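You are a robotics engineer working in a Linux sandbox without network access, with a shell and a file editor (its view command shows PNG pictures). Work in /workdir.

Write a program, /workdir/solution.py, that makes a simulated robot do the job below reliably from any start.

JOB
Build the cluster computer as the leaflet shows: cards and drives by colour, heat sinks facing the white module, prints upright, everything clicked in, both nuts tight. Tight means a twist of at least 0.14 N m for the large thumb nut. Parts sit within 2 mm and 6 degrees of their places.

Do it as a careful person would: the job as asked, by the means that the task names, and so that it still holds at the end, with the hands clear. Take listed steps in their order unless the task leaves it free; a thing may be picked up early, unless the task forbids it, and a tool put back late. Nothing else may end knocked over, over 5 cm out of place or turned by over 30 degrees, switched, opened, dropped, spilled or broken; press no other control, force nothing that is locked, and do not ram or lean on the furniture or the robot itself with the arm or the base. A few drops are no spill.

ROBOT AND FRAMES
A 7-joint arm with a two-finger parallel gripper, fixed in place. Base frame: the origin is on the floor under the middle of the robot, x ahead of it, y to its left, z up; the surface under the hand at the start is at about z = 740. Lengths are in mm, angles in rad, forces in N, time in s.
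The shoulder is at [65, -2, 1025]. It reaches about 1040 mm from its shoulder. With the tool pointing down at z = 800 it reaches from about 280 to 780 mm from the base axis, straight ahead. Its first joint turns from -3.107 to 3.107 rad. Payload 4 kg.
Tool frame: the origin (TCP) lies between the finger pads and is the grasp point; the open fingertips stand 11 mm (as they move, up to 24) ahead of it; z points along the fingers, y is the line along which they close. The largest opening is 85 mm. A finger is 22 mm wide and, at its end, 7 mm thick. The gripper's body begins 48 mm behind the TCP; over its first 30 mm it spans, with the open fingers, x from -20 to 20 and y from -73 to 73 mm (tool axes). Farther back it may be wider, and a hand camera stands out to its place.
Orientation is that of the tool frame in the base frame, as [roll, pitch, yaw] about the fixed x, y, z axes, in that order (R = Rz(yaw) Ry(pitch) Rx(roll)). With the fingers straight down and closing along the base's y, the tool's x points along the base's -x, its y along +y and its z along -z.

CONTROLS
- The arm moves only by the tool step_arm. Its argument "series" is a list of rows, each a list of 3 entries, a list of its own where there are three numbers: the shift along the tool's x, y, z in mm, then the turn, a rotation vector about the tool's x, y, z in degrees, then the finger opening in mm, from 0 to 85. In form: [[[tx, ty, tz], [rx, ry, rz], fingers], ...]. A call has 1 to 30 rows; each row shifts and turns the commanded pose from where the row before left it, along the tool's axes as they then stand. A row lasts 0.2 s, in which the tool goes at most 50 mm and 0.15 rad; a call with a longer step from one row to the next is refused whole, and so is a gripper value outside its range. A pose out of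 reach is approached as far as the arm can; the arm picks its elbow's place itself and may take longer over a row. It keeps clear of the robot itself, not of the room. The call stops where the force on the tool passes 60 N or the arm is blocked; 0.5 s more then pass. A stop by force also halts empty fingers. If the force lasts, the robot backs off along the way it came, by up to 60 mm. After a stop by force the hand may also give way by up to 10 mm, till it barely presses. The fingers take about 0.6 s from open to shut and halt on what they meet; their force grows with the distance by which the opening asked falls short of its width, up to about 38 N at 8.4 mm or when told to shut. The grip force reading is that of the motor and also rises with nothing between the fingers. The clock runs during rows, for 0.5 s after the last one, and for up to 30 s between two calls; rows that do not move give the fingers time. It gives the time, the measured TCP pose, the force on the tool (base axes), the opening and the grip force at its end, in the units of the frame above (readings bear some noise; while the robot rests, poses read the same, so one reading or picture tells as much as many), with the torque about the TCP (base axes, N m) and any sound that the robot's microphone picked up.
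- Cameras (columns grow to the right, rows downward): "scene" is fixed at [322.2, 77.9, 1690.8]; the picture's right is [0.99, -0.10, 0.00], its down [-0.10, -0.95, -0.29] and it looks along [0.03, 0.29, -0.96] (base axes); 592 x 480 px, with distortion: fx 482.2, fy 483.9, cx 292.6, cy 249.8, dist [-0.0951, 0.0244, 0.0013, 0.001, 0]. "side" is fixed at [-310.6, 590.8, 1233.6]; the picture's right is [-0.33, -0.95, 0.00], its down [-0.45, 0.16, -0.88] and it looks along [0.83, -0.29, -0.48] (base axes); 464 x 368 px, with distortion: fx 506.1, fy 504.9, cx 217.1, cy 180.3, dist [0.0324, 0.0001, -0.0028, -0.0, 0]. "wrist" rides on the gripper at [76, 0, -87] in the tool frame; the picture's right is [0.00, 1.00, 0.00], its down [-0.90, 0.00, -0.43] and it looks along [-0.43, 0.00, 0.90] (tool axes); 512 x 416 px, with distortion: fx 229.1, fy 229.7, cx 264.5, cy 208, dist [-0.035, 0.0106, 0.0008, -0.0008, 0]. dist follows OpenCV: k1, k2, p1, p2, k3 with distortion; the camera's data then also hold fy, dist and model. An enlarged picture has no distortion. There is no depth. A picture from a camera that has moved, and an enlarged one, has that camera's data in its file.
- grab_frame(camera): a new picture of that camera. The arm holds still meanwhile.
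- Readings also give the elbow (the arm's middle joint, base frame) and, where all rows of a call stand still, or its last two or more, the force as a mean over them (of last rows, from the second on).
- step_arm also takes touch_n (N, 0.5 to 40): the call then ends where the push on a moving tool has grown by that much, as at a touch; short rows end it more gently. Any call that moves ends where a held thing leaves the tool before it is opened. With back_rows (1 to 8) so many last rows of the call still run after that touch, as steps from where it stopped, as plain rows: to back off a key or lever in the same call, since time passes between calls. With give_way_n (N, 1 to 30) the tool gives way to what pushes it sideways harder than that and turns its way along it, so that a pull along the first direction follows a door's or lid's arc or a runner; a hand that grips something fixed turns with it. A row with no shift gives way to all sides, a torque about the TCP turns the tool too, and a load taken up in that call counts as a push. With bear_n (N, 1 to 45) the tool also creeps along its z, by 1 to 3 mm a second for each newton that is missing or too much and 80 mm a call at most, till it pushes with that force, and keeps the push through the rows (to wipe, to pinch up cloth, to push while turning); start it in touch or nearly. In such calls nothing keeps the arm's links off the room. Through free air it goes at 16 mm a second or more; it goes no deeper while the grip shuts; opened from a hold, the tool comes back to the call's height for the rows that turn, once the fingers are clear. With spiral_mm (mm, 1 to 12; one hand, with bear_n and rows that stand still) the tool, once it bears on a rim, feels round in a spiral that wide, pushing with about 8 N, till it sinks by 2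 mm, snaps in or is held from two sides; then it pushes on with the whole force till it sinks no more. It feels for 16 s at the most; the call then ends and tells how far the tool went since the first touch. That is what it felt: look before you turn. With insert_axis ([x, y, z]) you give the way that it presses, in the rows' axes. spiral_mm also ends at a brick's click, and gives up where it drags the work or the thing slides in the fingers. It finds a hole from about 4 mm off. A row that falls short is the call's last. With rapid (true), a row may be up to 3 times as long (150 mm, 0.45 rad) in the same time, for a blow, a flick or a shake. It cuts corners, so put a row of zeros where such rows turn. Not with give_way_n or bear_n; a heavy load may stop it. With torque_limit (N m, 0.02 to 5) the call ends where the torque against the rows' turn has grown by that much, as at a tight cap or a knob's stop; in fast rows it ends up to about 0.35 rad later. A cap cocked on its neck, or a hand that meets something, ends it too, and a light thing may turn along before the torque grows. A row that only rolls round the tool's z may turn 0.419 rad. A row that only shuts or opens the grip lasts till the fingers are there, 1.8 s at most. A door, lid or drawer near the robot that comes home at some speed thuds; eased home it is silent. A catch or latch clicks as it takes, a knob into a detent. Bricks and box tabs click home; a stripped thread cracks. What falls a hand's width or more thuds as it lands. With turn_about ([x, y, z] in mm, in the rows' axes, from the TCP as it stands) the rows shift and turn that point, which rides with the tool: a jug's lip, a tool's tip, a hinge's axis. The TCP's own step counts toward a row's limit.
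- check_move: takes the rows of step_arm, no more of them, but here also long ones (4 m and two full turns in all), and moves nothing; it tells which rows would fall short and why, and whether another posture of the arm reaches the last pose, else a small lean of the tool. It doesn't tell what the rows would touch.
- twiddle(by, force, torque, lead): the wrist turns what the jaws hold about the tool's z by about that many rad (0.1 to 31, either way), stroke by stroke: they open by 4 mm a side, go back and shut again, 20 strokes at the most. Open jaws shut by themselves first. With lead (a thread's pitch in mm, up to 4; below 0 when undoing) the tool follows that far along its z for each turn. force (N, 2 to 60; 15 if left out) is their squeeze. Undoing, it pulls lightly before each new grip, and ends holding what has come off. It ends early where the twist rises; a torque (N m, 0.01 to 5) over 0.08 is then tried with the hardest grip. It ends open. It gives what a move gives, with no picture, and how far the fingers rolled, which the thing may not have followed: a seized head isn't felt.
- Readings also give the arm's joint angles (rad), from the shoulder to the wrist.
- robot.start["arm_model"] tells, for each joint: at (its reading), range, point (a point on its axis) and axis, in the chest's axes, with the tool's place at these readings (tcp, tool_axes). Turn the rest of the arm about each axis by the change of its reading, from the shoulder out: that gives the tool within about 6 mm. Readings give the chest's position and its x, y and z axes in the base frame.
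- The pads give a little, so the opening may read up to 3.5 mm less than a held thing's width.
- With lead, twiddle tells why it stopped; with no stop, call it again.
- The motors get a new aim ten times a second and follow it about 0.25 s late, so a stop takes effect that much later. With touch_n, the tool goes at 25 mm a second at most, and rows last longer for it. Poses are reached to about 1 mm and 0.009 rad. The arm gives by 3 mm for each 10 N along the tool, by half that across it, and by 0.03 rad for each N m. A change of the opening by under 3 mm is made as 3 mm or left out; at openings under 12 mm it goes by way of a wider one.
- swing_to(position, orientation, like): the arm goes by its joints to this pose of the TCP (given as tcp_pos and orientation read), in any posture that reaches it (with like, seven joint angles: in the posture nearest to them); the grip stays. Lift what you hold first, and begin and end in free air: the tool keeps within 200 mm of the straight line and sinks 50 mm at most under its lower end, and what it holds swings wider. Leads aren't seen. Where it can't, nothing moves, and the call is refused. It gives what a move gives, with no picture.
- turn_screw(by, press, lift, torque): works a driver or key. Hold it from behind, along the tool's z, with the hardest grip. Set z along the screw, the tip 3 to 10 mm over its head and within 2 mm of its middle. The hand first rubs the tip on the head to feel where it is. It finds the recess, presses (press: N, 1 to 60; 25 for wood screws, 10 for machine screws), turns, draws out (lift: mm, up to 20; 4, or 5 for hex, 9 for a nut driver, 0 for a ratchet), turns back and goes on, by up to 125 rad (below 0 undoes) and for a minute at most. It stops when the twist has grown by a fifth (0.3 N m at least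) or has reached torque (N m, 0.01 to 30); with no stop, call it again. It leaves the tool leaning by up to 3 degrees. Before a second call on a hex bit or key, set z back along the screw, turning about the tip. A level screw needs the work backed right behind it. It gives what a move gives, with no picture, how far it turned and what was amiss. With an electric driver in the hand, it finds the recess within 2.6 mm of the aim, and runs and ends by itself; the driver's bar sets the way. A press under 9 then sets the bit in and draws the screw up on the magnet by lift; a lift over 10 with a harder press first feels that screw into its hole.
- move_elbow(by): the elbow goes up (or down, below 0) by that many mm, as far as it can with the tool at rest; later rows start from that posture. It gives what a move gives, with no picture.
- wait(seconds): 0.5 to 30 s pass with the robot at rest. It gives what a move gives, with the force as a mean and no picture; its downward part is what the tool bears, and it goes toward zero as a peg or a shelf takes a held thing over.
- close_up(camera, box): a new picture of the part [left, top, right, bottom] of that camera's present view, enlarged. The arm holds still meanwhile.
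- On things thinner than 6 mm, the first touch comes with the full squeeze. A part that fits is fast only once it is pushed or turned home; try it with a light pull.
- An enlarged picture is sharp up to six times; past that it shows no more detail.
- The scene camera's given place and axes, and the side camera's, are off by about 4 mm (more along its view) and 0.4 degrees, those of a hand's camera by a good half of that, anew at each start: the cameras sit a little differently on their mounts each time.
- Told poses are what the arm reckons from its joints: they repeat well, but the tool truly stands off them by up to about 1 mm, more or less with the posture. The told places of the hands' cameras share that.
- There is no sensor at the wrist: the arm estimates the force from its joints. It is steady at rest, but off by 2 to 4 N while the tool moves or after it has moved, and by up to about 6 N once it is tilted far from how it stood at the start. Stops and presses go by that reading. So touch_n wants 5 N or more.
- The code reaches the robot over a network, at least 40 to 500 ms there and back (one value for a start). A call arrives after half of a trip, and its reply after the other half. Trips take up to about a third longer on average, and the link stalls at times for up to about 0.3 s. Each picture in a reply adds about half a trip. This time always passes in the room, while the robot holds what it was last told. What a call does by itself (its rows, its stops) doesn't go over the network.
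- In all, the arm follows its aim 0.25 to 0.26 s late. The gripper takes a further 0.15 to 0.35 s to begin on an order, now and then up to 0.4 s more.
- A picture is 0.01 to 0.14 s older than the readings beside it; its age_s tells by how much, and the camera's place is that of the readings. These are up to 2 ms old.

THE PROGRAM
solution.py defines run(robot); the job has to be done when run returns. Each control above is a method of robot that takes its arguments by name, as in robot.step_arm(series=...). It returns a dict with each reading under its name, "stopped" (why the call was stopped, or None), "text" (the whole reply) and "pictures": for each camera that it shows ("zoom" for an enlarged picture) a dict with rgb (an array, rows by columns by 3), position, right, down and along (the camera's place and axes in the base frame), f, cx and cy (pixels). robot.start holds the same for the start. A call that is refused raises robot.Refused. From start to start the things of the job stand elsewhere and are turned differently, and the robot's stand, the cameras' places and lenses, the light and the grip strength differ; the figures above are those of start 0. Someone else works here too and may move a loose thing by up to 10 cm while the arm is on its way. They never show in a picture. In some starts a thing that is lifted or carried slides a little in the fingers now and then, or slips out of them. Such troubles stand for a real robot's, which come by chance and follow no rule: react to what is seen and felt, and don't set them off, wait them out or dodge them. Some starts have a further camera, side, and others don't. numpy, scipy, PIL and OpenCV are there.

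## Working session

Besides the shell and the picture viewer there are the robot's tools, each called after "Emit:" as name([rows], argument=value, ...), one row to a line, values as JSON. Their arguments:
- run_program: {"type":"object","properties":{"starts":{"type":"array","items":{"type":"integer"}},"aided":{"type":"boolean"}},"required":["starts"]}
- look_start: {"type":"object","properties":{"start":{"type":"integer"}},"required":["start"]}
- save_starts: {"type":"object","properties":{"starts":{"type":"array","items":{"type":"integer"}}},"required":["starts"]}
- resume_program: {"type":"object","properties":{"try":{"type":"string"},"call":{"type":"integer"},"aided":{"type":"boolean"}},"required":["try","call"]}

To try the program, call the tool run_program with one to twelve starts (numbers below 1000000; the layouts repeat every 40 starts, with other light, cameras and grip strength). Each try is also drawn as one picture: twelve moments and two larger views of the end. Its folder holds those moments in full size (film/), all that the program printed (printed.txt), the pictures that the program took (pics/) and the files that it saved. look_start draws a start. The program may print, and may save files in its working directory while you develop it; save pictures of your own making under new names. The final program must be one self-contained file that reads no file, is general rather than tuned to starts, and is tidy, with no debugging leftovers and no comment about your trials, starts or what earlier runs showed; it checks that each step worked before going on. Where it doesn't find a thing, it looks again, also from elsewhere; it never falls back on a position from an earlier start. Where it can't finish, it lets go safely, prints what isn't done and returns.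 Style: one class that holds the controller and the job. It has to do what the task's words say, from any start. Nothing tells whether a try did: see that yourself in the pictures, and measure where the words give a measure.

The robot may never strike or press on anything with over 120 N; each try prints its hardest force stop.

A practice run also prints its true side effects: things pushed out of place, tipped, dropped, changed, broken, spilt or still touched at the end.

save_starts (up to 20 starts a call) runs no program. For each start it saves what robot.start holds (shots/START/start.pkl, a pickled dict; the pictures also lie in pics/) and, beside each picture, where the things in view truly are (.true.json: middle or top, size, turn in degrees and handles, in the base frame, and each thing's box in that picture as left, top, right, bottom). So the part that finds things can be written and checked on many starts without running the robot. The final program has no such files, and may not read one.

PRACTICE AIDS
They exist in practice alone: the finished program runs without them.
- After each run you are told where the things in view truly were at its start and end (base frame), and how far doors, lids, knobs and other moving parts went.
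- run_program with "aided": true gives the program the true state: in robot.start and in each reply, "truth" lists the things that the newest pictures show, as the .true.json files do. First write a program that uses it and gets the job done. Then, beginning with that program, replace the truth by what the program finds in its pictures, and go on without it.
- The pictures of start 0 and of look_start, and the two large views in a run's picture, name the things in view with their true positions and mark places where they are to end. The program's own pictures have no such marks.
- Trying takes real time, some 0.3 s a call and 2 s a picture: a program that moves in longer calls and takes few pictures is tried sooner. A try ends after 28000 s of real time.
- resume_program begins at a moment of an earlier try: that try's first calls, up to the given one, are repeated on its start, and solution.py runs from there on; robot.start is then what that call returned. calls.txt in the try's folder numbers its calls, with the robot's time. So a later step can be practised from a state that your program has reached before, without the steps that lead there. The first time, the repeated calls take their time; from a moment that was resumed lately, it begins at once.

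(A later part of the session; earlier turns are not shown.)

```bash
cd /workdir && cat src/c_find.py
```

```text
# ---------------------------------------------------------------- finding things by their colours
# A tone is the logarithm of the brightness and of the ratios of red and of blue to green, less that of the mat.

GREY = np.array([0.05, -0.025])
HUES = {'red': (-5, 14, 0.4), 'orange': (-46, 12, 0.42), 'brown': (-39, 12, 0.15), 'yellow': (-80, 12, 0.35),
        'gold': (-72, 14, 0.25), 'green': (-141, 15, 0.3), 'board': (-135, 25, 0.13), 'blue': (141, 20, 0.3),
        'navy': (131, 30, 0.1)}
ALIKE = {'board': 'green', 'black': 'sooty'}
GAPS = {'brown': 6, 'sooty': 6, 'gold': 4}


def ramp(values, low, high):
    return np.clip((values - low) / (high - low), 0, 1)


def tones(image):
    logs = np.log(image + 8.0)
    return np.stack([logs.mean(-1), logs[..., 0] - logs[..., 1], logs[..., 2] - logs[..., 1]], -1)


def mat_tone(views):
    """The tone of the bluish grey that most of the pictures' area shows."""
    values = np.vstack([tones(view.image[::6, ::6]).reshape(-1, 3) for view in views])
    values = values[(norm(values[:, 1:] - (-0.06, 0.04)) < 0.2) & (values[:, 0] > 4.3)]
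    if len(values) < 100:
        return np.array([5.0, -0.06, 0.04])
    trials = values[::len(values) // 100]
    counts = np.array([(norm((values - trial) / (5, 1, 1)) < 0.025).sum() for trial in trials])
    return trials[np.argmax(counts * np.exp(2 * trials[:, 0] + 8 * (trials[:, 2] - trials[:, 1])))]


def likeness(tone, colour):
    """How well tones suit the name of a colour, from 0 to 1."""
    light, tint = tone[..., 0], tone[..., 1:] - GREY
    strength = np.hypot(tint[..., 0], tint[..., 1])
    if colour in HUES:
        hue, span, least = HUES[colour]
        off = np.degrees(abs(wrap(np.arctan2(tint[..., 1], tint[..., 0]) - np.radians(hue))))
        match = ramp(off, span + 10, span) * ramp(strength, 0.7 * least, 1.3 * least)
        return match * ramp(light, -0.1, -0.22) * ramp(strength, 0.45, 0.3) if colour == 'navy' else match
    plain = ramp(strength, 0.2, 0.13)
    if colour == 'white':
        return plain * ramp(tone[..., 1] - tone[..., 2], 0.055, 0.105) * ramp(light, -0.9, -0.6)
    if colour == 'silver':
        return plain * ramp(light, -0.4, 0.0)
    if colour == 'black':
        return plain * ramp(light, -0.35, -0.6)
    if colour == 'sooty':
        return np.maximum(likeness(tone, 'black'), likeness(tone, 'brown'))
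    if colour == 'dark':
        return ramp(light, -0.25, -0.55) * ramp(strength, 0.5, 0.3)
    if colour in ('mat', 'lit mat'):
        return ramp(np.hypot(tone[..., 1], tone[..., 2]), 0.07, 0.04) * ramp(light - 0.3 * (colour != 'mat'), -0.8, -0.55)
    return plain * ramp(light, -1.1, -0.7)


def disc(view, diameter):
    """A disc of so many mm on the table, in a picture's pixels."""
    width = int(diameter * view.f / view.range) | 1
    return cv2.getStructuringElement(cv2.MORPH_ELLIPSE, (width, width))


def colour_map(view, colour):
    """A picture's likeness to a colour.

    'open' is where it shows the room and not the hand, and 'gleam' a narrow shine of metal. The fan's colours
    are taken without the wires of its grille, and a nut's without the stripes of its rim.
    """
    if colour not in view.maps:
        if colour == 'open':
            view.maps[colour] = np.ones(view.image.shape[:2], np.float32)
            for body, at in view.cover:
                for solid in body.solids:
                    points = apply(at, np.vstack([solid.corners, skin(solid)]))
                    points = points[apply(inv(view.camera), points)[:, 2] > 5]
                    if len(points):
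                        cv2.fillConvexPoly(view.maps[colour], cv2.convexHull(project(view, points).astype(np.int32)), 0)
            view.maps[colour] = cv2.erode(view.maps[colour], np.ones((5, 5)))
        elif colour == 'gleam':
            ridges = cv2.morphologyEx(tones(view.image)[..., 0], cv2.MORPH_TOPHAT, disc(view, 16))
            view.maps[colour] = (ramp(ridges, 0.04, 0.2) * colour_map(view, 'grey')).astype(np.float32)
        else:
            view.maps[colour] = likeness(tones(view.image) - view.mat, colour).astype(np.float32)
            if colour in GAPS:
                view.maps[colour] = cv2.morphologyEx(view.maps[colour], cv2.MORPH_CLOSE, disc(view, GAPS[colour]))
    return view.maps[colour]


def from_above(views, colour, corner, cell, count, heights):
    """A map of where a colour fills all of the given heights, as a mean over the pictures, and their number."""
    total, seen = np.zeros((2, count, count), np.float32)
    for view in views:
        lens = np.array([[view.f, 0, view.centre[0]], [0, view.f, view.centre[1]], [0, 0, 1]]) @ inv(view.camera)[:3]
        warps = [lens @ np.array([[cell, 0, corner[0]], [0, cell, corner[1]], [0, 0, z], [0, 0, 1]]) for z in heights]
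        shown, filled = (np.min([cv2.warpPerspective(colour_map(view, name), warp, (count, count),
                                                     flags=cv2.INTER_LINEAR | cv2.WARP_INVERSE_MAP)
                                 for warp in warps], 0) for name in ('open', colour))
        total += shown * filled
        seen += shown
    return total / (seen + 0.5), seen


def sightings(key, rest, views, centre, radius, most):
    """The likeliest poses of a thing that rests on the table in a given way, and how its patch of colour stands out."""
    half, middle = abs(rest[:3, :3]) @ key.half, apply(rest, key.centre)
    cell = max(1.0, half[:2].min() / 4)
    corner, count = centre[:2] - radius, int(2 * radius / cell)
    heights = centre[2] + middle[2] + (np.array([-0.8, 0.8]) * half[2] if half[2] > 2 else np.zeros(1))
    filled, _ = from_above(views, key.colour, corner, cell, count, heights)
    margin = max(3.0, half[:2].min() / 2)
    steps = cell * np.arange(-int((norm(half[:2]) + 2 * margin) / cell), int((norm(half[:2]) + 2 * margin) / cell) + 1)
    grid = np.stack(np.meshgrid(steps, steps), -1)
    upright = key.round and abs(rest[2, 2]) > 0.9
    yaws = np.linspace(0, np.pi, 1 if upright else int(np.clip(8 * half[:2].max() / half[:2].min(), 18, 36)), False)
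    best, best_yaw = np.zeros((2, count, count), np.float32)
    for yaw in yaws:
        outside = norm(grid) - half[0] if upright else (abs(grid @ pose(turn=yaw * Z)[:2, :2]) - half[:2]).max(-1)
        inner, outer = outside < -0.3, (outside > 0.7) & (outside < 0.7 + margin)
        score = cv2.filter2D(filled, -1, inner / inner.sum() - outer / outer.sum())
        best_yaw[score > best], best = yaw, np.maximum(best, score)
    peaks = np.argwhere((best > 0.12) & (best == cv2.dilate(best, np.ones((9, 9)))))
    peaks = peaks[norm(cell * peaks - radius) < radius]
    peaks = sorted(peaks, key=lambda peak: -best[tuple(peak)])[:most]
    return [(pose(np.r_[corner + cell * peak[::-1], centre[2]], float(best_yaw[tuple(peak)]) * Z)
             @ pose(-middle * (1, 1, 0)) @ rest, best[tuple(peak)]) for peak in peaks]


def face_points(solid, count=4):
    """Points spread over a solid's faces, count by count on each, and the normals there."""
    shares = np.array(list(product((2 * np.arange(count) + 1) / count - 1, repeat=2)))
    normals = np.repeat(np.vstack([np.eye(3), -np.eye(3)]), len(shares), 0)
    points = np.vstack([np.insert(shares, k, side, 1) for side in (1, -1) for k in range(3)])
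    if solid.round:
        points[:, :2] = unit(points[:, :2]) * np.where(normals[:, 2:] == 0, 1, 0.7)
        normals[:, :2] = points[:, :2] * (normals[:, 2:] == 0)
    return solid.centre + points * solid.half, normals


def colour_match(thing, at, views, others=()):
    """How well the pictures show a shape's colours where they should, from 0 to 1.

    A dark plug or a brown rotor counts only where the thing has fallen over and bares it.
    """
    matches = []
    for solid in thing.solids:
        if solid.colour and (solid.colour not in ('dark', 'brown') or at[2, 2] < 0.8):
            points, normals = face_points(solid)
            total = weight = 0.0
            for view in views:
                eye = apply(inv(at), view.camera[:3, 3])
                facing = (unit(eye - points) * normals).sum(1)
                keep = np.flatnonzero(facing > 0.15)
                keep = keep[in_sight(points[keep], at, view, others)]
                keep = keep[~hidden(points[keep], eye, thing.solids, own=True)]
                if len(keep):
                    pixels = project(view, apply(at, points[keep]))[None]
                    total += sample(colour_map(view, solid.colour), pixels)[0] @ facing[keep] ** 2
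                    weight += facing[keep] @ facing[keep]
            if weight > 0.1:
                matches.append(total / weight)
    return (np.mean(matches) + np.min(matches)) / 2 if matches else 0.0


def fin_evidence(at, view):
    """Over zero where a card shows stripes just if its heat sink faces the camera; zero where the picture can't tell."""
    eye = apply(inv(at), view.camera[:3, 3]) - 38 * Z
    if abs(unit(eye)[0]) < 0.35 or view.f / norm(eye) < 1.8:
        return 0.0
    side, heights = np.sign(eye[0]), np.arange(31, 46, 0.3)
    points = np.array([[(10 * side, y, z) for y in range(-12, 13)] for z in heights])
    levels = tones(sample(view.image, project(view, apply(at, points))))[..., 0].mean(1)
    levels -= np.polyval(np.polyfit(heights, levels, 2), heights)
    return side * min(abs(np.mean(levels * np.exp(2j * np.pi * heights / FIN_PITCH))) - 0.02, 0.02)


def hole_evidence(at, view, others):
    """Over zero where a guide shows two pin holes just if its underside faces the camera; zero where it can't tell."""
    eye = apply(inv(at), view.camera[:3, 3])
    height = 41.0 * (eye[2] > 20)
    slant = unit(eye - height * Z)[2] * (1 if height else -1)
    points = np.array([[(x + step, y, height) for y in (-1, 0, 1)] for x in (-26, 26) for step in (-6, 0, 6)])
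    if slant < 0.15 or len(in_sight(points.reshape(-1, 3), at, view, others)) < points.size / 3:
        return 0.0
    levels = tones(sample(view.image, project(view, apply(at, points))))[..., 0].mean(1).reshape(2, 3)
    darkness = np.clip((levels[:, ::2].min(1) - levels[:, 1]).mean(), 0, 0.12)
    return slant * (0.06 - darkness if height else darkness - 0.06)


def facing(part, at, views, others):
    """How much more a part's shade, lettering or fins show where they should than half a turn away."""
    if part.shade is None:
        return 0.0
    if part.kind == 'card' and at[2, 2] < 0.8:
        return sum(fin_evidence(at, view) for view in views if len(in_sight(38 * Z[None], at, view, others)))
    levels = []
    for points in (part.shade, part.shade * (-1, -1, 1)):
        values = []
        for view in views:
            keep = in_sight(points, at, view, others)
            keep = keep[~hidden(points[keep], apply(inv(at), view.camera[:3, 3]), part.shape.solids, own=True)]
            if len(keep):
                values += list(tones(sample(view.image, project(view, apply(at, points[keep]))[None]))[0, :, 0])
        if len(values) < len(points) / 2:
            return 0.0
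        levels.append(-abs(np.diff(values)).mean() if part.kind == 'module' else np.mean(values))
    return levels[1] - levels[0]


def best_views(thing, at, views, most=3):
    """Those pictures that show most of a shape, in most detail."""
    points = thing.skin[::4]
    worth = [len(in_sight(points, at, view, ())) ** 2 * view.f / norm(view.camera[:3, 3] - at[:3, 3]) for view in views]
    return [views[k] for k in np.argsort(worth)[::-1][:most] if worth[k] > 0.2 * max(worth) and worth[k] > 0]


def settle(part, at, views, others, spread, tilt=None):
    """Fits a loose thing to pictures, and rates the result by its edges and its colours."""
    best = best_views(part.shape, at, views)
    tilt = tilt or (0.1 if part.kind == 'backplane' else 0.004 if abs(at[2, :3]).max() > 0.9999 else 0.02)
    frame = pose(apply(at, part.shape.middle))
    spin = 1e-4 if part.turns > 2 and abs(at[2, 2]) > 0.99 else spread / max(part.shape.radius, 20)
    found = fit(part.shape, at, best, others, (spread, spread, 0.6 + 30 * tilt, tilt, tilt, spin), frame,
                (spread, spread / 2, 0.6, 0.3))
    shade = facing(part, found.at, views, others)
    if shade < 0:
        found = fit(part.shape, found.at @ pose(turn=np.pi * Z), best, others,
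                    (1, 1, 0.6 + 30 * tilt, tilt, tilt, spin), frame, (0.6, 0.3))
    found.match, found.shade = colour_match(part.shape, found.at, views, others), min(abs(shade), 0.25)
    found.score = found.support * min(1.0, found.match / (part.vivid if at[2, 2] > 0.8 else 0.85))
    return found


def resettle(part, views, others):
    """Fits a thing anew to pictures, and tells whether it has been knocked askew since it was last seen."""
    same = settle(part, part.at, views, others, 3.0)
    askew = max((settle(part, part.at @ pose(turn=slope * Y), views, others, 4.0, 0.15) for slope in (0, -0.15, 0.15)),
                key=lambda found: found.score)
    same.knocked, askew.knocked = False, True
    return askew if askew.score > max(same.score + 0.1, 0.5) else same


def taken(part, at, others):
    """Whether a part at this pose would be where another thing is, or where it has been mistaken before."""
    spot = apply(at, part.key.centre)
    return (any(distance(apply(inv(frame), spot)[None], other.solids) < 2 for other, frame in others)
            or any(norm(spot - decoy) < 8 for decoy in part.decoys))


def search(part, rests, views, centre, radius, others):
    """The places of a thing round a point on the table that are worth a thought, the best rated first."""
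    guesses = []
    for rest in rests:
        for at, contrast in sightings(part.key, rest, views, centre, radius, 40):
            if not taken(part, at, others):
                spot = apply(at, part.key.centre)
                shown = [view for view in views if len(in_sight(part.shape.corners, at, view, ()))]
                for turn in (0, np.pi) if part.kind in ('chassis', 'backplane', 'card') else (0,):
                    guess = about(spot, turn * Z) @ at
                    guesses.append((contrast * colour_match(part.shape, guess, shown), guess, shown))
    places = [settle(part, guess @ pose(turn=slope * Y), shown, others, max(3.0, part.shape.radius / 25))
              for promise, guess, shown in sorted(guesses, key=lambda entry: -entry[0])[:10] if promise > 0.04
              for slope in ((0, -0.15, 0.15, -0.3, 0.3) if part.kind == 'backplane' else (0,))]
    return sorted(places, key=lambda found: -found.score)


def silhouette_rating(thing, views):
    """A function that rates many poses of a shape by how its colours fill its outline in pictures, and end there."""
    body, probes = thing.solids[0], []
    halo = SimpleNamespace(**{**vars(body), 'half': body.half + 2.5})
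    for solid, share in [(body, 1.8), (halo, -0.8)] + [(solid, 0.3) for solid in thing.solids[1:] if solid.colour]:
        count = 6 if solid.colour == body.colour else 3
        points, normals = face_points(solid, count)
        faces, whole = solid.half.prod() / solid.half, body if solid is halo else solid
        weights = share * (abs(normals) @ faces) * 2 / count ** 2 / sum(whole.half.prod() / whole.half)
        maps = [cv2.GaussianBlur(colour_map(view, solid.colour.replace('grey', 'gleam')) * colour_map(view, 'open'),
                                 (0, 0), view.f / view.range) - (solid.colour != body.colour) for view in views]
        probes.append((np.float32(points - body.centre).T, np.float32(normals).T, np.float32(weights), maps))

    def rating(places, turns):
        total, seen = 0.0, 0.5
        for number, view in enumerate(views):
            middles = np.float32(apply(inv(view.camera), places))
            shown = cv2.remap(colour_map(view, 'open'), np.float32(project(view, places))[None], None, cv2.INTER_NEAREST)[0]
            axes = np.float32(view.camera[:3, :3].T @ turns)
            toward = -(unit(middles)[:, None] @ axes)[:, 0]
            for points, normals, weights, maps in probes:
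                local = (axes.reshape(-1, 3) @ points).reshape(len(places), 3, -1) + middles[..., None]
                columns, rows = (np.float32(view.centre[k]) + np.float32(view.f) * local[:, k] / local[:, 2] for k in (0, 1))
                values = cv2.remap(maps[number], columns, rows, cv2.INTER_LINEAR)
                total += shown * ((values * (toward @ normals).clip(0)) @ weights)
            seen += shown
        return total / seen
    return rating


def tumbles(thing, views, centre, radius):
    """Poses of any attitude and height at which a shape suits the colours of pictures, the best first.

    Many random poses, where the pictures agree on the colour of its body, are each improved by random steps.
    """
    random, body, cell = np.random.default_rng(0), thing.solids[0], 3.0
    corner, silhouettes = centre - (radius, radius, 0), silhouette_rating(thing, views)

    def rating(places, turns):
        matrices = turns.as_matrix()
        lowest = (matrices[:, 2] @ (thing.corners - body.centre).T).min(1) + places[:, 2] - centre[2]
        return silhouettes(places, matrices) + lowest.clip(None, 0) / 30

    filled = np.array([from_above(views, body.colour.replace('grey', 'gleam'), corner, cell, int(2 * radius / cell),
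                                  [centre[2] + height])[0] for height in np.arange(0, 130, cell)], float).T ** 6
    chance = (filled / (gaussian_filter(filled, body.half.max() / cell) + 0.002) + 1e-9).ravel()
    places = corner + cell * np.c_[np.unravel_index(random.choice(chance.size, 1000, p=chance / chance.sum()), filled.shape)]
    turns = Rotation.from_quat(random.normal(size=(len(places), 4)))
    ratings = rating(places, turns)
    for size in np.geomspace(1, 0.1, 90):
        shifts, spins = random.normal(0, size, (2, *places.shape)) * (random.random((2, *places.shape)) < 0.5)
        shifted = places + turns.apply(shifts * (3 + body.half / 4))
        turned = turns * Rotation.from_rotvec(0.5 * spins)
        trial = rating(shifted, turned)
        better = trial > ratings
        places[better], turns[better], ratings[better] = shifted[better], turned[better], trial[better]
    return [pose(places[k], turns[k].as_matrix()) @ pose(-body.centre) for k in np.argsort(-ratings) if ratings[k] > 0.03]


def unexplained(view, colour, others):
    """A copy of a picture in which a colour counts for little where known things account for it."""
    weight = np.ones(view.image.shape[:2], np.float32)
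    solids = [(apply(at, solid.corners), solid.colour) for thing, at in others for solid in thing.solids]
    for corners, own in sorted(solids, key=lambda solid: solid[0][:, 2].max()):
        if apply(inv(view.camera), corners)[:, 2].min() > 20:
            cv2.fillConvexPoly(weight, cv2.convexHull(project(view, corners).astype(np.int32)),
                               0.3 if colour in (own, ALIKE.get(own)) else 1.0)
    return SimpleNamespace(**{**vars(view), 'maps': {**view.maps, colour: colour_map(view, colour) * weight}})


def could_rest(part, at, table, others):
    """Whether a part at this pose is clear of the table and of other things, yet near enough to one of them."""
    height = apply(at, part.shape.corners)[:, 2].min() - table
    core = apply(at, part.shape.solids[0].centre + np.vstack([0 * Z, 0.7 * np.diag(part.shape.solids[0].half),
                                                              -0.7 * np.diag(part.shape.solids[0].half)]))
    return (height > -3 and (bool(part.spare) or at[2, 2] > 0.5)
            and all(distance(apply(inv(frame), core), other.solids) > -1 for other, frame in others)
            and (height < 25 or clearance(part.shape, at, others, 5) < 5))


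def search_fallen(part, views, centre, radius, others, starts=()):
    """Like search, for a part that may lie or lean in any way; starts are poses to try among the others."""
    body, guesses = part.shape.solids[0], []
    views = [unexplained(view, body.colour, others) for view in views]
    for at in tumbles(part.shape, views, centre, radius):
        near = [guess for guess in guesses if norm(apply(guess, body.centre) - apply(at, body.centre)) < 25]
        if (len(guesses) < 40 and len(near) < 14
                and all(norm(apply(guess, part.shape.corners) - apply(at, part.shape.corners)).max() > 7 for guess in near)
                and not taken(part, at, others) and could_rest(part, at, centre[2] - 3, others)):
            guesses.append(at)
    standing = [found for height in {0, part.stand}
                for found in search(part, [pose(height * Z)], views, centre, radius, others)[:2]]
    if part.kind == 'pillar':
        guesses += [found.at @ about(part.key.centre, 0.22 * np.array([np.cos(way), np.sin(way), 0]))
                    for found in standing for way in np.arange(6) * np.pi / 3]
    places = [settle(part, righted(part, at), views, others, 3.0, 0.15) for at in guesses + list(starts)]
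    places = sorted(places + standing, key=lambda found: -found.score)
    guesses = [found.at @ about(body.centre, np.pi * axis) for found in places[:4] for axis in (X, Y, Z, 0 * Z)]
    if part.kind == 'nut':
        guesses += [pose(apply(found.at, body.centre), yaw * Z) @ pose(turn=np.pi / 2 * Y) @ pose(-body.centre)
                    for found in places[:3] for yaw in np.arange(16) * np.pi / 8]
    places += [settle(part, righted(part, at), views, others, 2.0, 0.1) for at in guesses]
    lying = []
    for found, up in product(sorted(places, key=lambda found: -found.score)[:12], part.ups):
        at = resting(part, found.at, up, centre[2])
        if (abs(found.at[2, :3] @ up) > 0.3 or part.kind == 'drive') and abs(apply(at - found.at, body.centre)[2]) < 9:
            if all(norm(apply(at - other, part.shape.corners)).max() > 3 for other in lying):
                lying.append(at)
    for at in lying:
        found = settle(part, at, views, others, 3.0, 0.004)
        height = apply(found.at, part.shape.corners)[:, 2].min() - centre[2]
        if abs(height) < 2:
            found.at, found.score = raised(found.at, -height), 1.08 * found.score
        places.append(found)
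    places = [found for found in places if could_rest(part, found.at, centre[2], others) and not taken(part, found.at, others)]
    return sorted(places, key=lambda found: -found.score * (1 + 0.5 * found.shade * (part.kind != 'card')))


def ground_map(views, centre, things):
    """A map of how high things stand round a point on the table, and the roomiest spots on the mat.

    Whatever is neither known nor bare mat is taken for a low thing.
    """
    cell, count = 4.0, 250
    corner = centre[:2] - cell * count / 2
    heights = np.where(from_above(views, 'lit mat', corner, cell, count, [centre[2]])[0] > 0.4, 0, 20).astype(np.float32)
    for body, at in things:
        for solid in body.solids:
            points = apply(at, solid.corners)
            outline = cv2.convexHull(np.rint((points[:, :2] - corner) / cell).astype(np.int32))
            heights = np.maximum(heights, cv2.fillConvexPoly(0 * heights, outline, points[:, 2].max() - centre[2]))
    places = corner + cell * np.stack(np.meshgrid(*[np.arange(count)] * 2), -1)
    room = cell * cv2.distanceTransform((heights == 0).astype(np.uint8), cv2.DIST_L2, 5)
    worth = room.clip(0, 70) - (abs(norm(places - SHOULDER[:2]) - 500) - 80).clip(0) / 3
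    spots = []
    for _ in range(3):
        spots.append(np.r_[places[np.unravel_index(worth.argmax(), worth.shape)], centre[2]])
        worth[norm(places - spots[-1][:2]) < 90] = -np.inf
    return SimpleNamespace(corner=corner, cell=cell, spots=spots, table=centre[2],
                           heights=cv2.dilate(heights, np.ones((3, 3))))


def crowding(ground, points):
    """How deep points reach into what stands on the table, all told."""
    cells = np.rint((points[:, :2] - ground.corner) / ground.cell).astype(int).clip(0, len(ground.heights) - 1)
    heights = ground.heights[cells[:, 1], cells[:, 0]]
    return ((heights + 8 - points[:, 2] + ground.table).clip(0) * (heights > 0)).sum()


def leaflet(views, centre):
    """The most evident leaflet behind a point, searched as a sloping sheet of white; None if there is none."""
    cell, count, slope = 6.0, 260, np.radians(60)
    corner, heights = centre[:2] - cell * count / 2, (0, 8, 30, 70, 130)
    maps = []
    for height in heights:
        (white, seen), (mat, _) = (from_above(views, colour, corner, cell, count, [centre[2] + height])
                                   for colour in ('white', 'mat'))
        maps.append(white - 0.3 * seen.clip(0, 1) - 2 * mat if height else -2 * white)
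    steps = cell * np.arange(-36, 37)
    grid = np.stack(np.meshgrid(steps, steps), -1)
    best, foot = 0.0, None
    for yaw in bearing(centre) - np.pi / 2 + np.arange(-0.8, 0.8, 0.04):
        along, back = np.moveaxis(grid @ pose(turn=yaw * Z)[:2, :2], -1, 0)
        score = 0.0
        for height, evidence in zip(heights, maps):
            row = ramp(abs(back - (height / np.tan(slope) if height else -12)), 8, 0) * (abs(along) < LEAFLET_WIDTH / 2)
            score += cv2.filter2D(evidence, -1, row / row.sum())
        if score.max() > best:
            peak = np.unravel_index(score.argmax(), score.shape)
            best, foot = score.max(), pose(np.r_[corner + cell * np.array(peak[::-1]), centre[2]], yaw * Z)
    if foot is None:
        return None
    found = fit(leaflet_shape(3), foot @ pose(turn=slope * X), views, (), (10, 10, 2, 0.01, 1e-3, 0.04), foot,
                (10, 5, 2.5, 1.2))
    return found.at if best * found.support > 0.22 else None
```

```bash
cd /workdir && sed -n 1,400p src/d_job.py
```

```text
# ---------------------------------------------------------------- the controller and the job

SURE = 0.48        # the rating from which a sighting counts as the thing itself
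LIGHT_TOUCH = 8.0  # N
NUT_TWIST = 0.22   # N m, safely over what counts as tight
NUT_PITCH = 0.7    # mm
REGRIP = 3.0       # what setting a part down counts against an awkward grip


class Trouble(Exception):
    """A step that didn't work out."""


class Builder:
    """Moves the arm, looks through its cameras and builds the kit, one part after the other."""

    def __init__(self, robot):
        self.robot = robot
        self.table = 740.0
        self.chassis = None
        self.chassis_shape = chassis_shape()
        self.parts = kit()
        self.leaflets = []
        self.surveys = 0
        self.held = self.hold = self.in_hand = self.gripped = self.dropped = None
        self.stage = self.ground = None
        self.snags = []
        self.clicked = False
        self.sightings = []
        self.camera_error = np.eye(4)
        self.bias = np.zeros(3)
        self.mat = None
        self.note(robot.start)
        self.gap = min(85.0, robot.start['finger_gap'])
        wrist = robot.start['pictures']['wrist']
        self.mount = inv(self.tool) @ self.camera_pose(wrist)
        self.lens = self.view_of(wrist)

    # ------------------------------------------------------------ moving

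    def note(self, reply):
        """Takes in the readings of a reply, and notices the loss of a held part."""
        self.state = reply
        self.tool = pose(reply['tcp_pos'] + self.bias, Rotation.from_euler('xyz', reply['orientation']).as_matrix())
        self.listen(reply)
        if self.held and (reply['finger_gap'] < self.hold.width - 5 or 'left the tool' in (reply['stopped'] or '')):
            part, self.dropped, self.held = self.held, self.tool[:3, 3], None
            part.at, part.hint, part.upset, part.decoys = None, self.tool[:3, 3], True, []
            raise Trouble('it slipped out of the fingers')

    def listen(self, reply):
        self.clicked |= any(line.startswith('heard') and ('snap' in line or 'click' in line)
                            for line in reply['text'].splitlines())

    def follow(self, poses, **options):
        """Leads the tool through closely spaced poses; tells whether it got to the last one."""
        poses = [self.tool] + poses
        steps = [offset(a, b) for a, b in zip(poses, poses[1:])]
        rows = [[step[:3].round(3).tolist(), np.degrees(step[3:]).round(3).tolist(), float(self.gap)] for step in steps]
        for first in range(0, len(rows), 30):
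            self.note(self.robot.step_arm(series=rows[first:first + 30], **options))
            miss = offset(poses[min(first + 30, len(rows))], self.tool)
            if self.state['stopped'] or norm(miss[:3]) > 8 or norm(miss[3:]) > 0.05:
                return False
        return True

    def move(self, *goals, stride=45.0, pause=0, **options):
        """Moves the tool to one pose after the other, then rests for some rows."""
        poses = [self.tool]
        for goal in goals:
            twist = np.clip(self.state['joint angles'][6], -1, 1) if len(poses) == 1 else 0.0
            poses += path(poses[-1], goal, stride, twist)
        return self.follow(poses[1:] + [poses[-1]] * pause, **options)

    def nudge(self, goal, **options):
        """A fine move; it leaves out a turn that is too small for the arm to make."""
        if norm(offset(self.tool, goal)[3:]) < 0.009:
            point = self.in_hand[:3, 3] if self.held else np.zeros(3)
            goal = pose(apply(goal, point) - apply(self.tool, point)) @ self.tool
        return self.move(goal, **options)

    def set_gap(self, gap):
        self.gap = gap
        self.move(pause=1)

    def draw_back(self, distance):
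        """Takes the hand up and out; a second go makes up for a stop by the force that is still on it."""
        clear = drawn_in(backed(self.tool, distance))
        return self.move(clear, stride=20) or self.move(clear, stride=20)

    def aloft(self, tool, extra=0.0):
        """The pose over a given one at which the hand and its load pass over all but the leaflets."""
        tops = [apply(at, body.corners)[:, 2].max() for body, at in self.surroundings(tall=False)]
        lowest = min(apply(at, body.corners)[:, 2].min() for body, at in self.load(tool))
        return drawn_in(raised(tool, max(max(tops + [self.table + 100]) + 20 + extra - lowest, 0)))

    def load(self, tool):
        """The hand and what it holds, each as a shape and its pose."""
        if self.held:
            return [(hand_shape(self.hold.width), tool), (self.held.shape, tool @ self.in_hand)]
        return [(hand_shape(round(self.gap)), tool)]

    def clear_of_leaflets(self, tool):
        return all(clearance(body, at, self.leaflets) > 10 for body, at in self.load(tool))

    def travel(self, goal):
        """Goes to a pose by way of free air."""
        step = offset(self.tool, goal)
        way = [goal]
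        if norm(step[:3]) > 25 or norm(step[3:]) > 0.2:
            for extra in range(0, 200, 40):
                way = [self.aloft(self.tool, extra), self.aloft(goal, extra), goal]
                if all(map(self.clear_of_leaflets, path(way[0], way[1], 25)[:-1])):
                    break
        if not self.move(*way):
            raise Trouble('the arm was held up on its way')

    def swing(self, tool):
        """Goes to a pose in free air by the joints, so that the elbow ends up straight over the arm."""
        direction, *_, twist = posture(tool)
        try:
            self.note(self.robot.swing_to(position=tool[:3, 3].tolist(),
                                          orientation=Rotation.from_matrix(tool[:3, :3]).as_euler('xyz').tolist(),
                                          like=[direction, 0.4, 0.0, 1.4, 0.0, 1.3, twist]))
        except self.robot.Refused:
            self.travel(tool)

    # ------------------------------------------------------------ looking

    @staticmethod
    def camera_pose(picture):
        axes = np.c_[picture['right'], picture['down'], picture['along']]
        return pose(picture['position'], Rotation.from_matrix(axes).as_matrix())

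    def view_of(self, picture):
        return SimpleNamespace(camera=self.camera_pose(picture), f=picture['f'], cover=[], rgb=picture['rgb'],
                               maps={}, mat=self.mat, range=picture['position'][2] - self.table,
                               centre=np.array([picture['cx'], picture['cy']]),
                               image=cv2.GaussianBlur(picture['rgb'].astype(np.float32), (0, 0), 1.0))

    def look(self, points):
        """An enlarged picture from the wrist that shows these points."""
        self.lens.camera = self.tool @ self.mount
        size = np.array(self.lens.image.shape[1::-1])
        pixels = np.clip(project(self.lens, points), 0, size)
        middle, half = (pixels.max(0) + pixels.min(0)) / 2, np.maximum(np.ptp(pixels, axis=0) / 2 + 4, size / 12)
        return self.enlarge(np.r_[np.clip(middle - half, 0, size - 40), np.clip(middle + half, 40, size)])

    def look_round(self, bottom=0.57):
        """Two enlarged pictures that show what the wrist camera sees past the fingers."""
        size = np.tile(self.lens.image.shape[1::-1], 2)
        return [self.enlarge(size * (left, bottom - 0.57, left + 0.57, bottom)) for left in (0, 0.43)]

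    def enlarge(self, box):
        reply = self.robot.close_up(camera='wrist', box=[int(value) for value in box])
        self.listen(reply)
        view = self.view_of(reply['pictures']['zoom'])
        view.told = view.camera
        self.reckon(view.told)
        view.tool = self.tool
        view.camera = view.told @ self.camera_error
        view.cover = [(hand_shape(round(min(self.state['finger_gap'], 85)), False), self.tool)] + self.leaflets
        return view

    def reckon(self, camera):
        """Reconciles the tool's readings with the told places of the wrist camera, which are steadier."""
        self.sightings.append((self.tool[:3, :3], camera[:3, 3] - self.state['tcp_pos'],
                               self.tool[:3, :3].T @ camera[:3, :3]))
        turns, gaps, mounts = map(np.array, zip(*self.sightings))
        terms = np.vstack([np.c_[turn, np.eye(3)] for turn in turns] + [0.2 * np.eye(6)[:3]])
        solution = np.linalg.lstsq(terms, np.r_[gaps.ravel(), 0.2 * CAMERA_MOUNT], rcond=None)[0]
        self.mount, self.bias = pose(solution[:3], Rotation.from_matrix(mounts.mean(0)).as_matrix()), solution[3:]
        self.tool = camera @ inv(self.mount)

    def viewpoint(self, target, twist, height, slant=0.15):
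        """The tool pose from which the camera, about this high over a point, has it well clear of the fingers."""
        for height in height + np.arange(0, 200, 25):
            tool = pointing_down((0, 0, 0), bearing(target) + twist)
            tool[:3, 3] = target + height * Z - apply(tool @ self.mount, (0, 0, 0)) + slant * height * tool[:3, 0]
            tool = leaned(tool, target)
            if all(clearance(body, at, self.surroundings()) > 10 for body, at in self.load(tool)):
                break
        return tool

    def peer(self, target, twist, height):
        """Pictures of the table round a point."""
        self.travel(self.viewpoint(target, twist, height))
        return self.look_round()

    # ------------------------------------------------------------ knowing where things are

    def surroundings(self, apart_from=None, tall=True):
        """The known things on the table, each as a shape and its pose."""
        things = [(part.shape, part.at) for part in self.parts
                  if part.at is not None and part is not apart_from and part is not self.held]
        if self.chassis is not None:
            things.append((self.chassis_shape, self.chassis))
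        return things + (self.leaflets if tall else [])

    def assembly(self):
        """The chassis with all that is built into it, as one shape."""
        return joined([(self.chassis_shape, np.eye(4))] + [(part.shape, part.seat) for part in self.parts if part.done])

    def place_chassis(self, at):
        self.chassis = pose(np.r_[at[:2, 3], self.table], heading(at) * Z)
        for part in self.parts:
            if part.seated:
                part.at = self.chassis @ part.seat

    def spot_chassis(self, views, centre, radius):
        """Searches pictures for the chassis; tells whether they show it."""
        places = search(model('chassis', self.assembly(), self.chassis_shape.solids[0]), [np.eye(4)], views, centre,
                        radius, ())
        if places and places[0].score > 0.4:
            self.place_chassis(places[0].at)
            return True
        return False

    def find_chassis(self):
        """Looks for the chassis, first in the direction in which the scene camera looks."""
        scene = self.camera_pose(self.robot.start['pictures']['scene'])
        ahead = bearing(apply(scene, (self.table - scene[2, 3]) / scene[2, 2] * Z))
        for turn, radius in ((0, 500), (-0.5, 560), (0.5, 560), (0, 380), (-1.1, 480), (1.1, 480), (0, 660)):
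            spot = apply(pose(SHOULDER * (1, 1, 0), (ahead + turn) * Z), (radius, 0, self.table))
            self.swing(self.viewpoint(spot, 0, 420))
            views = self.look_round()
            for view in views:
                view.mat = mat_tone(views)
            if self.spot_chassis(views, spot, 400):
                return
        raise Trouble('the chassis is nowhere to be seen')

    def calibrate(self):
        """Measures the chassis from several sides, and with it how the wrist camera sits on its mount."""
        centre = apply(self.chassis, (0, 10, 10))
        views = []
        for twist, height in ((-2.0, 230), (-0.7, 290), (0.7, 230), (2.0, 290)):
            self.travel(self.viewpoint(centre, twist, height))
            views.append(self.look(bounds(self.chassis_shape, self.chassis, 5)))
            if len(views) == 1:
                self.chassis = fit(self.chassis_shape, self.chassis, views, (), (10, 10, 1, 0.001, 0.001, 0.1),
                                   widths=(6, 3, 1.5, 0.8)).at
        stiffness = np.diag(np.array([20, 20, 0.5, 1e-4, 1e-4, 0.1, 3, 3, 3, 0.005, 0.005, 0.005]) ** -2.0)
        start, step = pose(np.r_[self.chassis[:2, 3], self.table], heading(self.chassis) * Z), np.zeros(12)
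        for width in (2.5, 1.5, 0.8, 0.5, 0.3):
            searches = [edge_search(self.chassis_shape, self.chassis, view, (), 3 * width) for view in views]
            for _ in range(4):
                normal, pull = stiffness.copy(), -stiffness @ step
                for found in filter(None, searches):
                    error, trust = edge_errors(found, self.chassis, width)
                    slopes = np.c_[edge_slopes(found, self.chassis, self.chassis),
                                   -edge_slopes(found, self.chassis, found.view.camera)]
                    normal += (slopes.T * trust * 0.15 / width) @ slopes
                    pull += (slopes.T * trust * 0.15 / width) @ error
                step += np.linalg.solve(normal, pull)
                self.chassis, self.camera_error = moved(start, step[:6]), moved(np.eye(4), step[6:])
                for view in views:
                    view.camera = view.told @ self.camera_error
        self.table, self.mat = self.chassis[2, 3], mat_tone(views)

    def look_about(self):
        """Pictures from all round the chassis, each time from other places."""
        centre = self.chassis[:3, 3]
        frame = pose(centre, (bearing(centre) + 0.35 * (self.surveys % 3)) * Z)
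        self.surveys += 1
        places = ((-100, 160, 0), (70, 220, 0.6), (230, 150, 0), (230, -130, 0), (60, -170, -0.6), (-100, -130, 0))
        return [view for outward, left, twist in places for view in self.peer(apply(frame, (outward, left, 0)), twist, 400)]

    def survey(self):
        """Looks for the leaflets and the loose parts."""
        centre, views = self.chassis[:3, 3], self.look_about()
        while self.surveys == 1 and len(self.leaflets) < 3 and (at := leaflet(views, centre)) is not None:
            self.leaflets.append((leaflet_shape(130, 3), at))
            for view in views:
                view.cover.append(self.leaflets[-1])
                view.maps.pop('open', None)
        self.review(views, centre, 480)
        self.identify([part for part in self.parts if part.at is None and not part.upset], views, centre, 480)

    def review(self, views, centre, radius, after_fall=False):
        """Checks the loose parts round a point against new pictures; a falling part may have knocked them."""
        for part in self.parts:
            if part.at is not None and not part.seated and norm((part.at[:3, 3] - centre)[:2]) < radius:
                found = resettle(part, views, self.surroundings(apart_from=part))
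                if found.score < (0.45 if after_fall else 0.3):
                    part.at, part.hint, part.upset = None, part.at[:3, 3], part.upset or after_fall
                elif found.knocked:
                    part.at, part.hint, part.upset = found.at, found.at[:3, 3], True

    def identify(self, parts, views, centre, radius):
        """Gives lost parts the best rated places in the pictures; like parts tend to stand together."""
        def rank(pair):
            found, part = pair
            company = any(other.kind == part.kind and 15 < norm((near.at - found.at)[:3, 3]) < 100
                          for near, other in pairs if near.score > 0.4 and other is not part)
            return norm((found.at[:3, 3] - centre)[:2]) / 2000 - found.score - 0.15 * company

        others = self.surroundings()
        places = {part.name: part for part in parts}
        places = {name: search(part, [pose(part.stand * Z)], views, centre, radius, others) for name, part in places.items()}
        pairs = [(found, part) for part in parts for found in places[part.name] if found.score > 0.15]
        doubtful = set()
        for found, part in sorted(pairs, key=rank):
            if part.at is None and id(part) not in doubtful and not taken(part, found.at, self.surroundings()):
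                if found.score > SURE:
                    part.at, part.hint = found.at, None
                else:
                    part.hint = found.at[:3, 3]
                    doubtful.add(id(part))
        for part in parts:
            if part.at is not None and facing(part, part.at, views, self.surroundings(apart_from=part)) < 0:
                part.at = part.at @ pose(turn=np.pi * Z)
            if all(other.at is not None for other in parts if other.name == part.name) and not part.decoys:
                part.decoys = [apply(found.at, part.key.centre) for found in places[part.name]
                               if norm((found.at - part.at)[:3, 3]) > 30 and not taken(part, found.at, self.surroundings())]

    def examine(self, part, guess):
        """Looks closely, from three sides, at a part that may lie in any way; gives the best rated pose or None."""
        middle, views = apply(guess, part.shape.middle), []
        for twist in (-2.0, 0.0, 2.0):
            self.travel(self.viewpoint(middle, twist, 230, 0.45))
            views.append(self.look(middle + SIGNS * (part.shape.radius + 8)))
        places = search_fallen(part, views, np.r_[middle[:2], self.table], part.shape.radius + 20,
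                               self.surroundings(apart_from=part), [guess])
        return places[0] if places and places[0].score > SURE + 0.07 * (part.kind != 'card') else None

    def track_down(self, part, views, centre, radius):
        """Examines the places where pictures seem to show a fallen part, and gives it the best of them."""
        tried, results = [], []
        for found in search_fallen(part, views, centre, radius, self.surroundings(apart_from=part)):
            middle = apply(found.at, part.shape.middle)
            if found.score > 0.2 and len(tried) < 4 and all(norm(middle - other) > 20 + part.shape.radius / 2 for other in tried):
                tried.append(middle)
                results += filter(None, [self.examine(part, found.at)])
                if results and results[-1].score > 0.68:
                    break
        if results:
            part.at = max(results, key=lambda found: found.score).at

    def inspect_hint(self, part):
        """Takes a closer look round the place where a part may be."""
        if part.at is None and part.hint is not None:
            spot, part.hint = np.r_[part.hint[:2], self.table], None
            views = []
            for twist in (-1.7, 0.0, 1.7) if part.upset else (-1.0, 1.0):
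                self.travel(self.viewpoint(spot, twist, 310, 0.35))
                views += self.look_round(0.7)
            if part.upset:
                self.review(views, spot, 130, after_fall=True)
                self.track_down(part, views, spot, 220)
            else:
                self.identify([part], views, spot, 180)

    def hunt(self, part):
        """Looks for a part until its place is known: first where it may be, then all over the mat."""
        hint = part.hint
        self.inspect_hint(part)
        if part.at is None and not part.upset:
            self.survey()
            self.inspect_hint(part)
            if part.at is None:
                part.hint, part.upset, part.decoys = hint, True, []
                self.inspect_hint(part)
        if part.at is None:
            self.track_down(part, self.look_about(), self.chassis[:3, 3], 420)
        if part.at is None:
            part.hint, part.upset, part.decoys = hint, False, []
            raise Trouble('it is nowhere to be seen')

    # ------------------------------------------------------------ choosing a grip

    def strain(self, tool, gap, others, lift):
        """How awkward a tool pose is: infinite if it is out of reach or the hand has no room there."""
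        hand = hand_shape(round(gap))
        if (hand.corners @ tool[2, :3]).min() + tool[2, 3] < self.table + 0.5:
            return np.inf
        if not (in_reach(tool) and in_reach(backed(tool, lift))):
            return np.inf
        room = 8.0
        for body, back in ((hand, 0), (hand, 25), (hand, 55), (hand_shape(round(gap - 7)), 0)) if others else ():
            room = clearance(body, backed(tool, back), others, room)
            if room < 0.5:
                return np.inf
        snags = sum(1 + 1.5 * (snag[:3, 2] @ tool[:3, 2] > 0.95) for snag in self.snags
                    if norm(apply(snag, 20 * Z) - apply(tool, 20 * Z)) < 12 and abs(snag[:3, 1] @ tool[:3, 1]) > 0.97)
        return (8 - room) / 8 + 2 * lean(tool) + max(0, abs(posture(tool)[5]) - 2.2) + snags

    def strain_on_mat(self, tool, gap, others=()):
        """Like strain, with regard to all that the map of the table shows under the back of the hand."""
        cost = self.strain(tool, gap, others, 30)
        if cost < np.inf:
            points = hand_shape(round(gap)).skin[::4]
            cost += crowding(self.ground, apply(tool, points[points[:, 2] < -10])) / 100
        return cost

    def best_pose(self, part, at, tool, gap, lift):
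        """Of the like poses of a part at a place, the least awkward for a given hold, and how awkward it is."""
        others = self.surroundings(apart_from=part)
```

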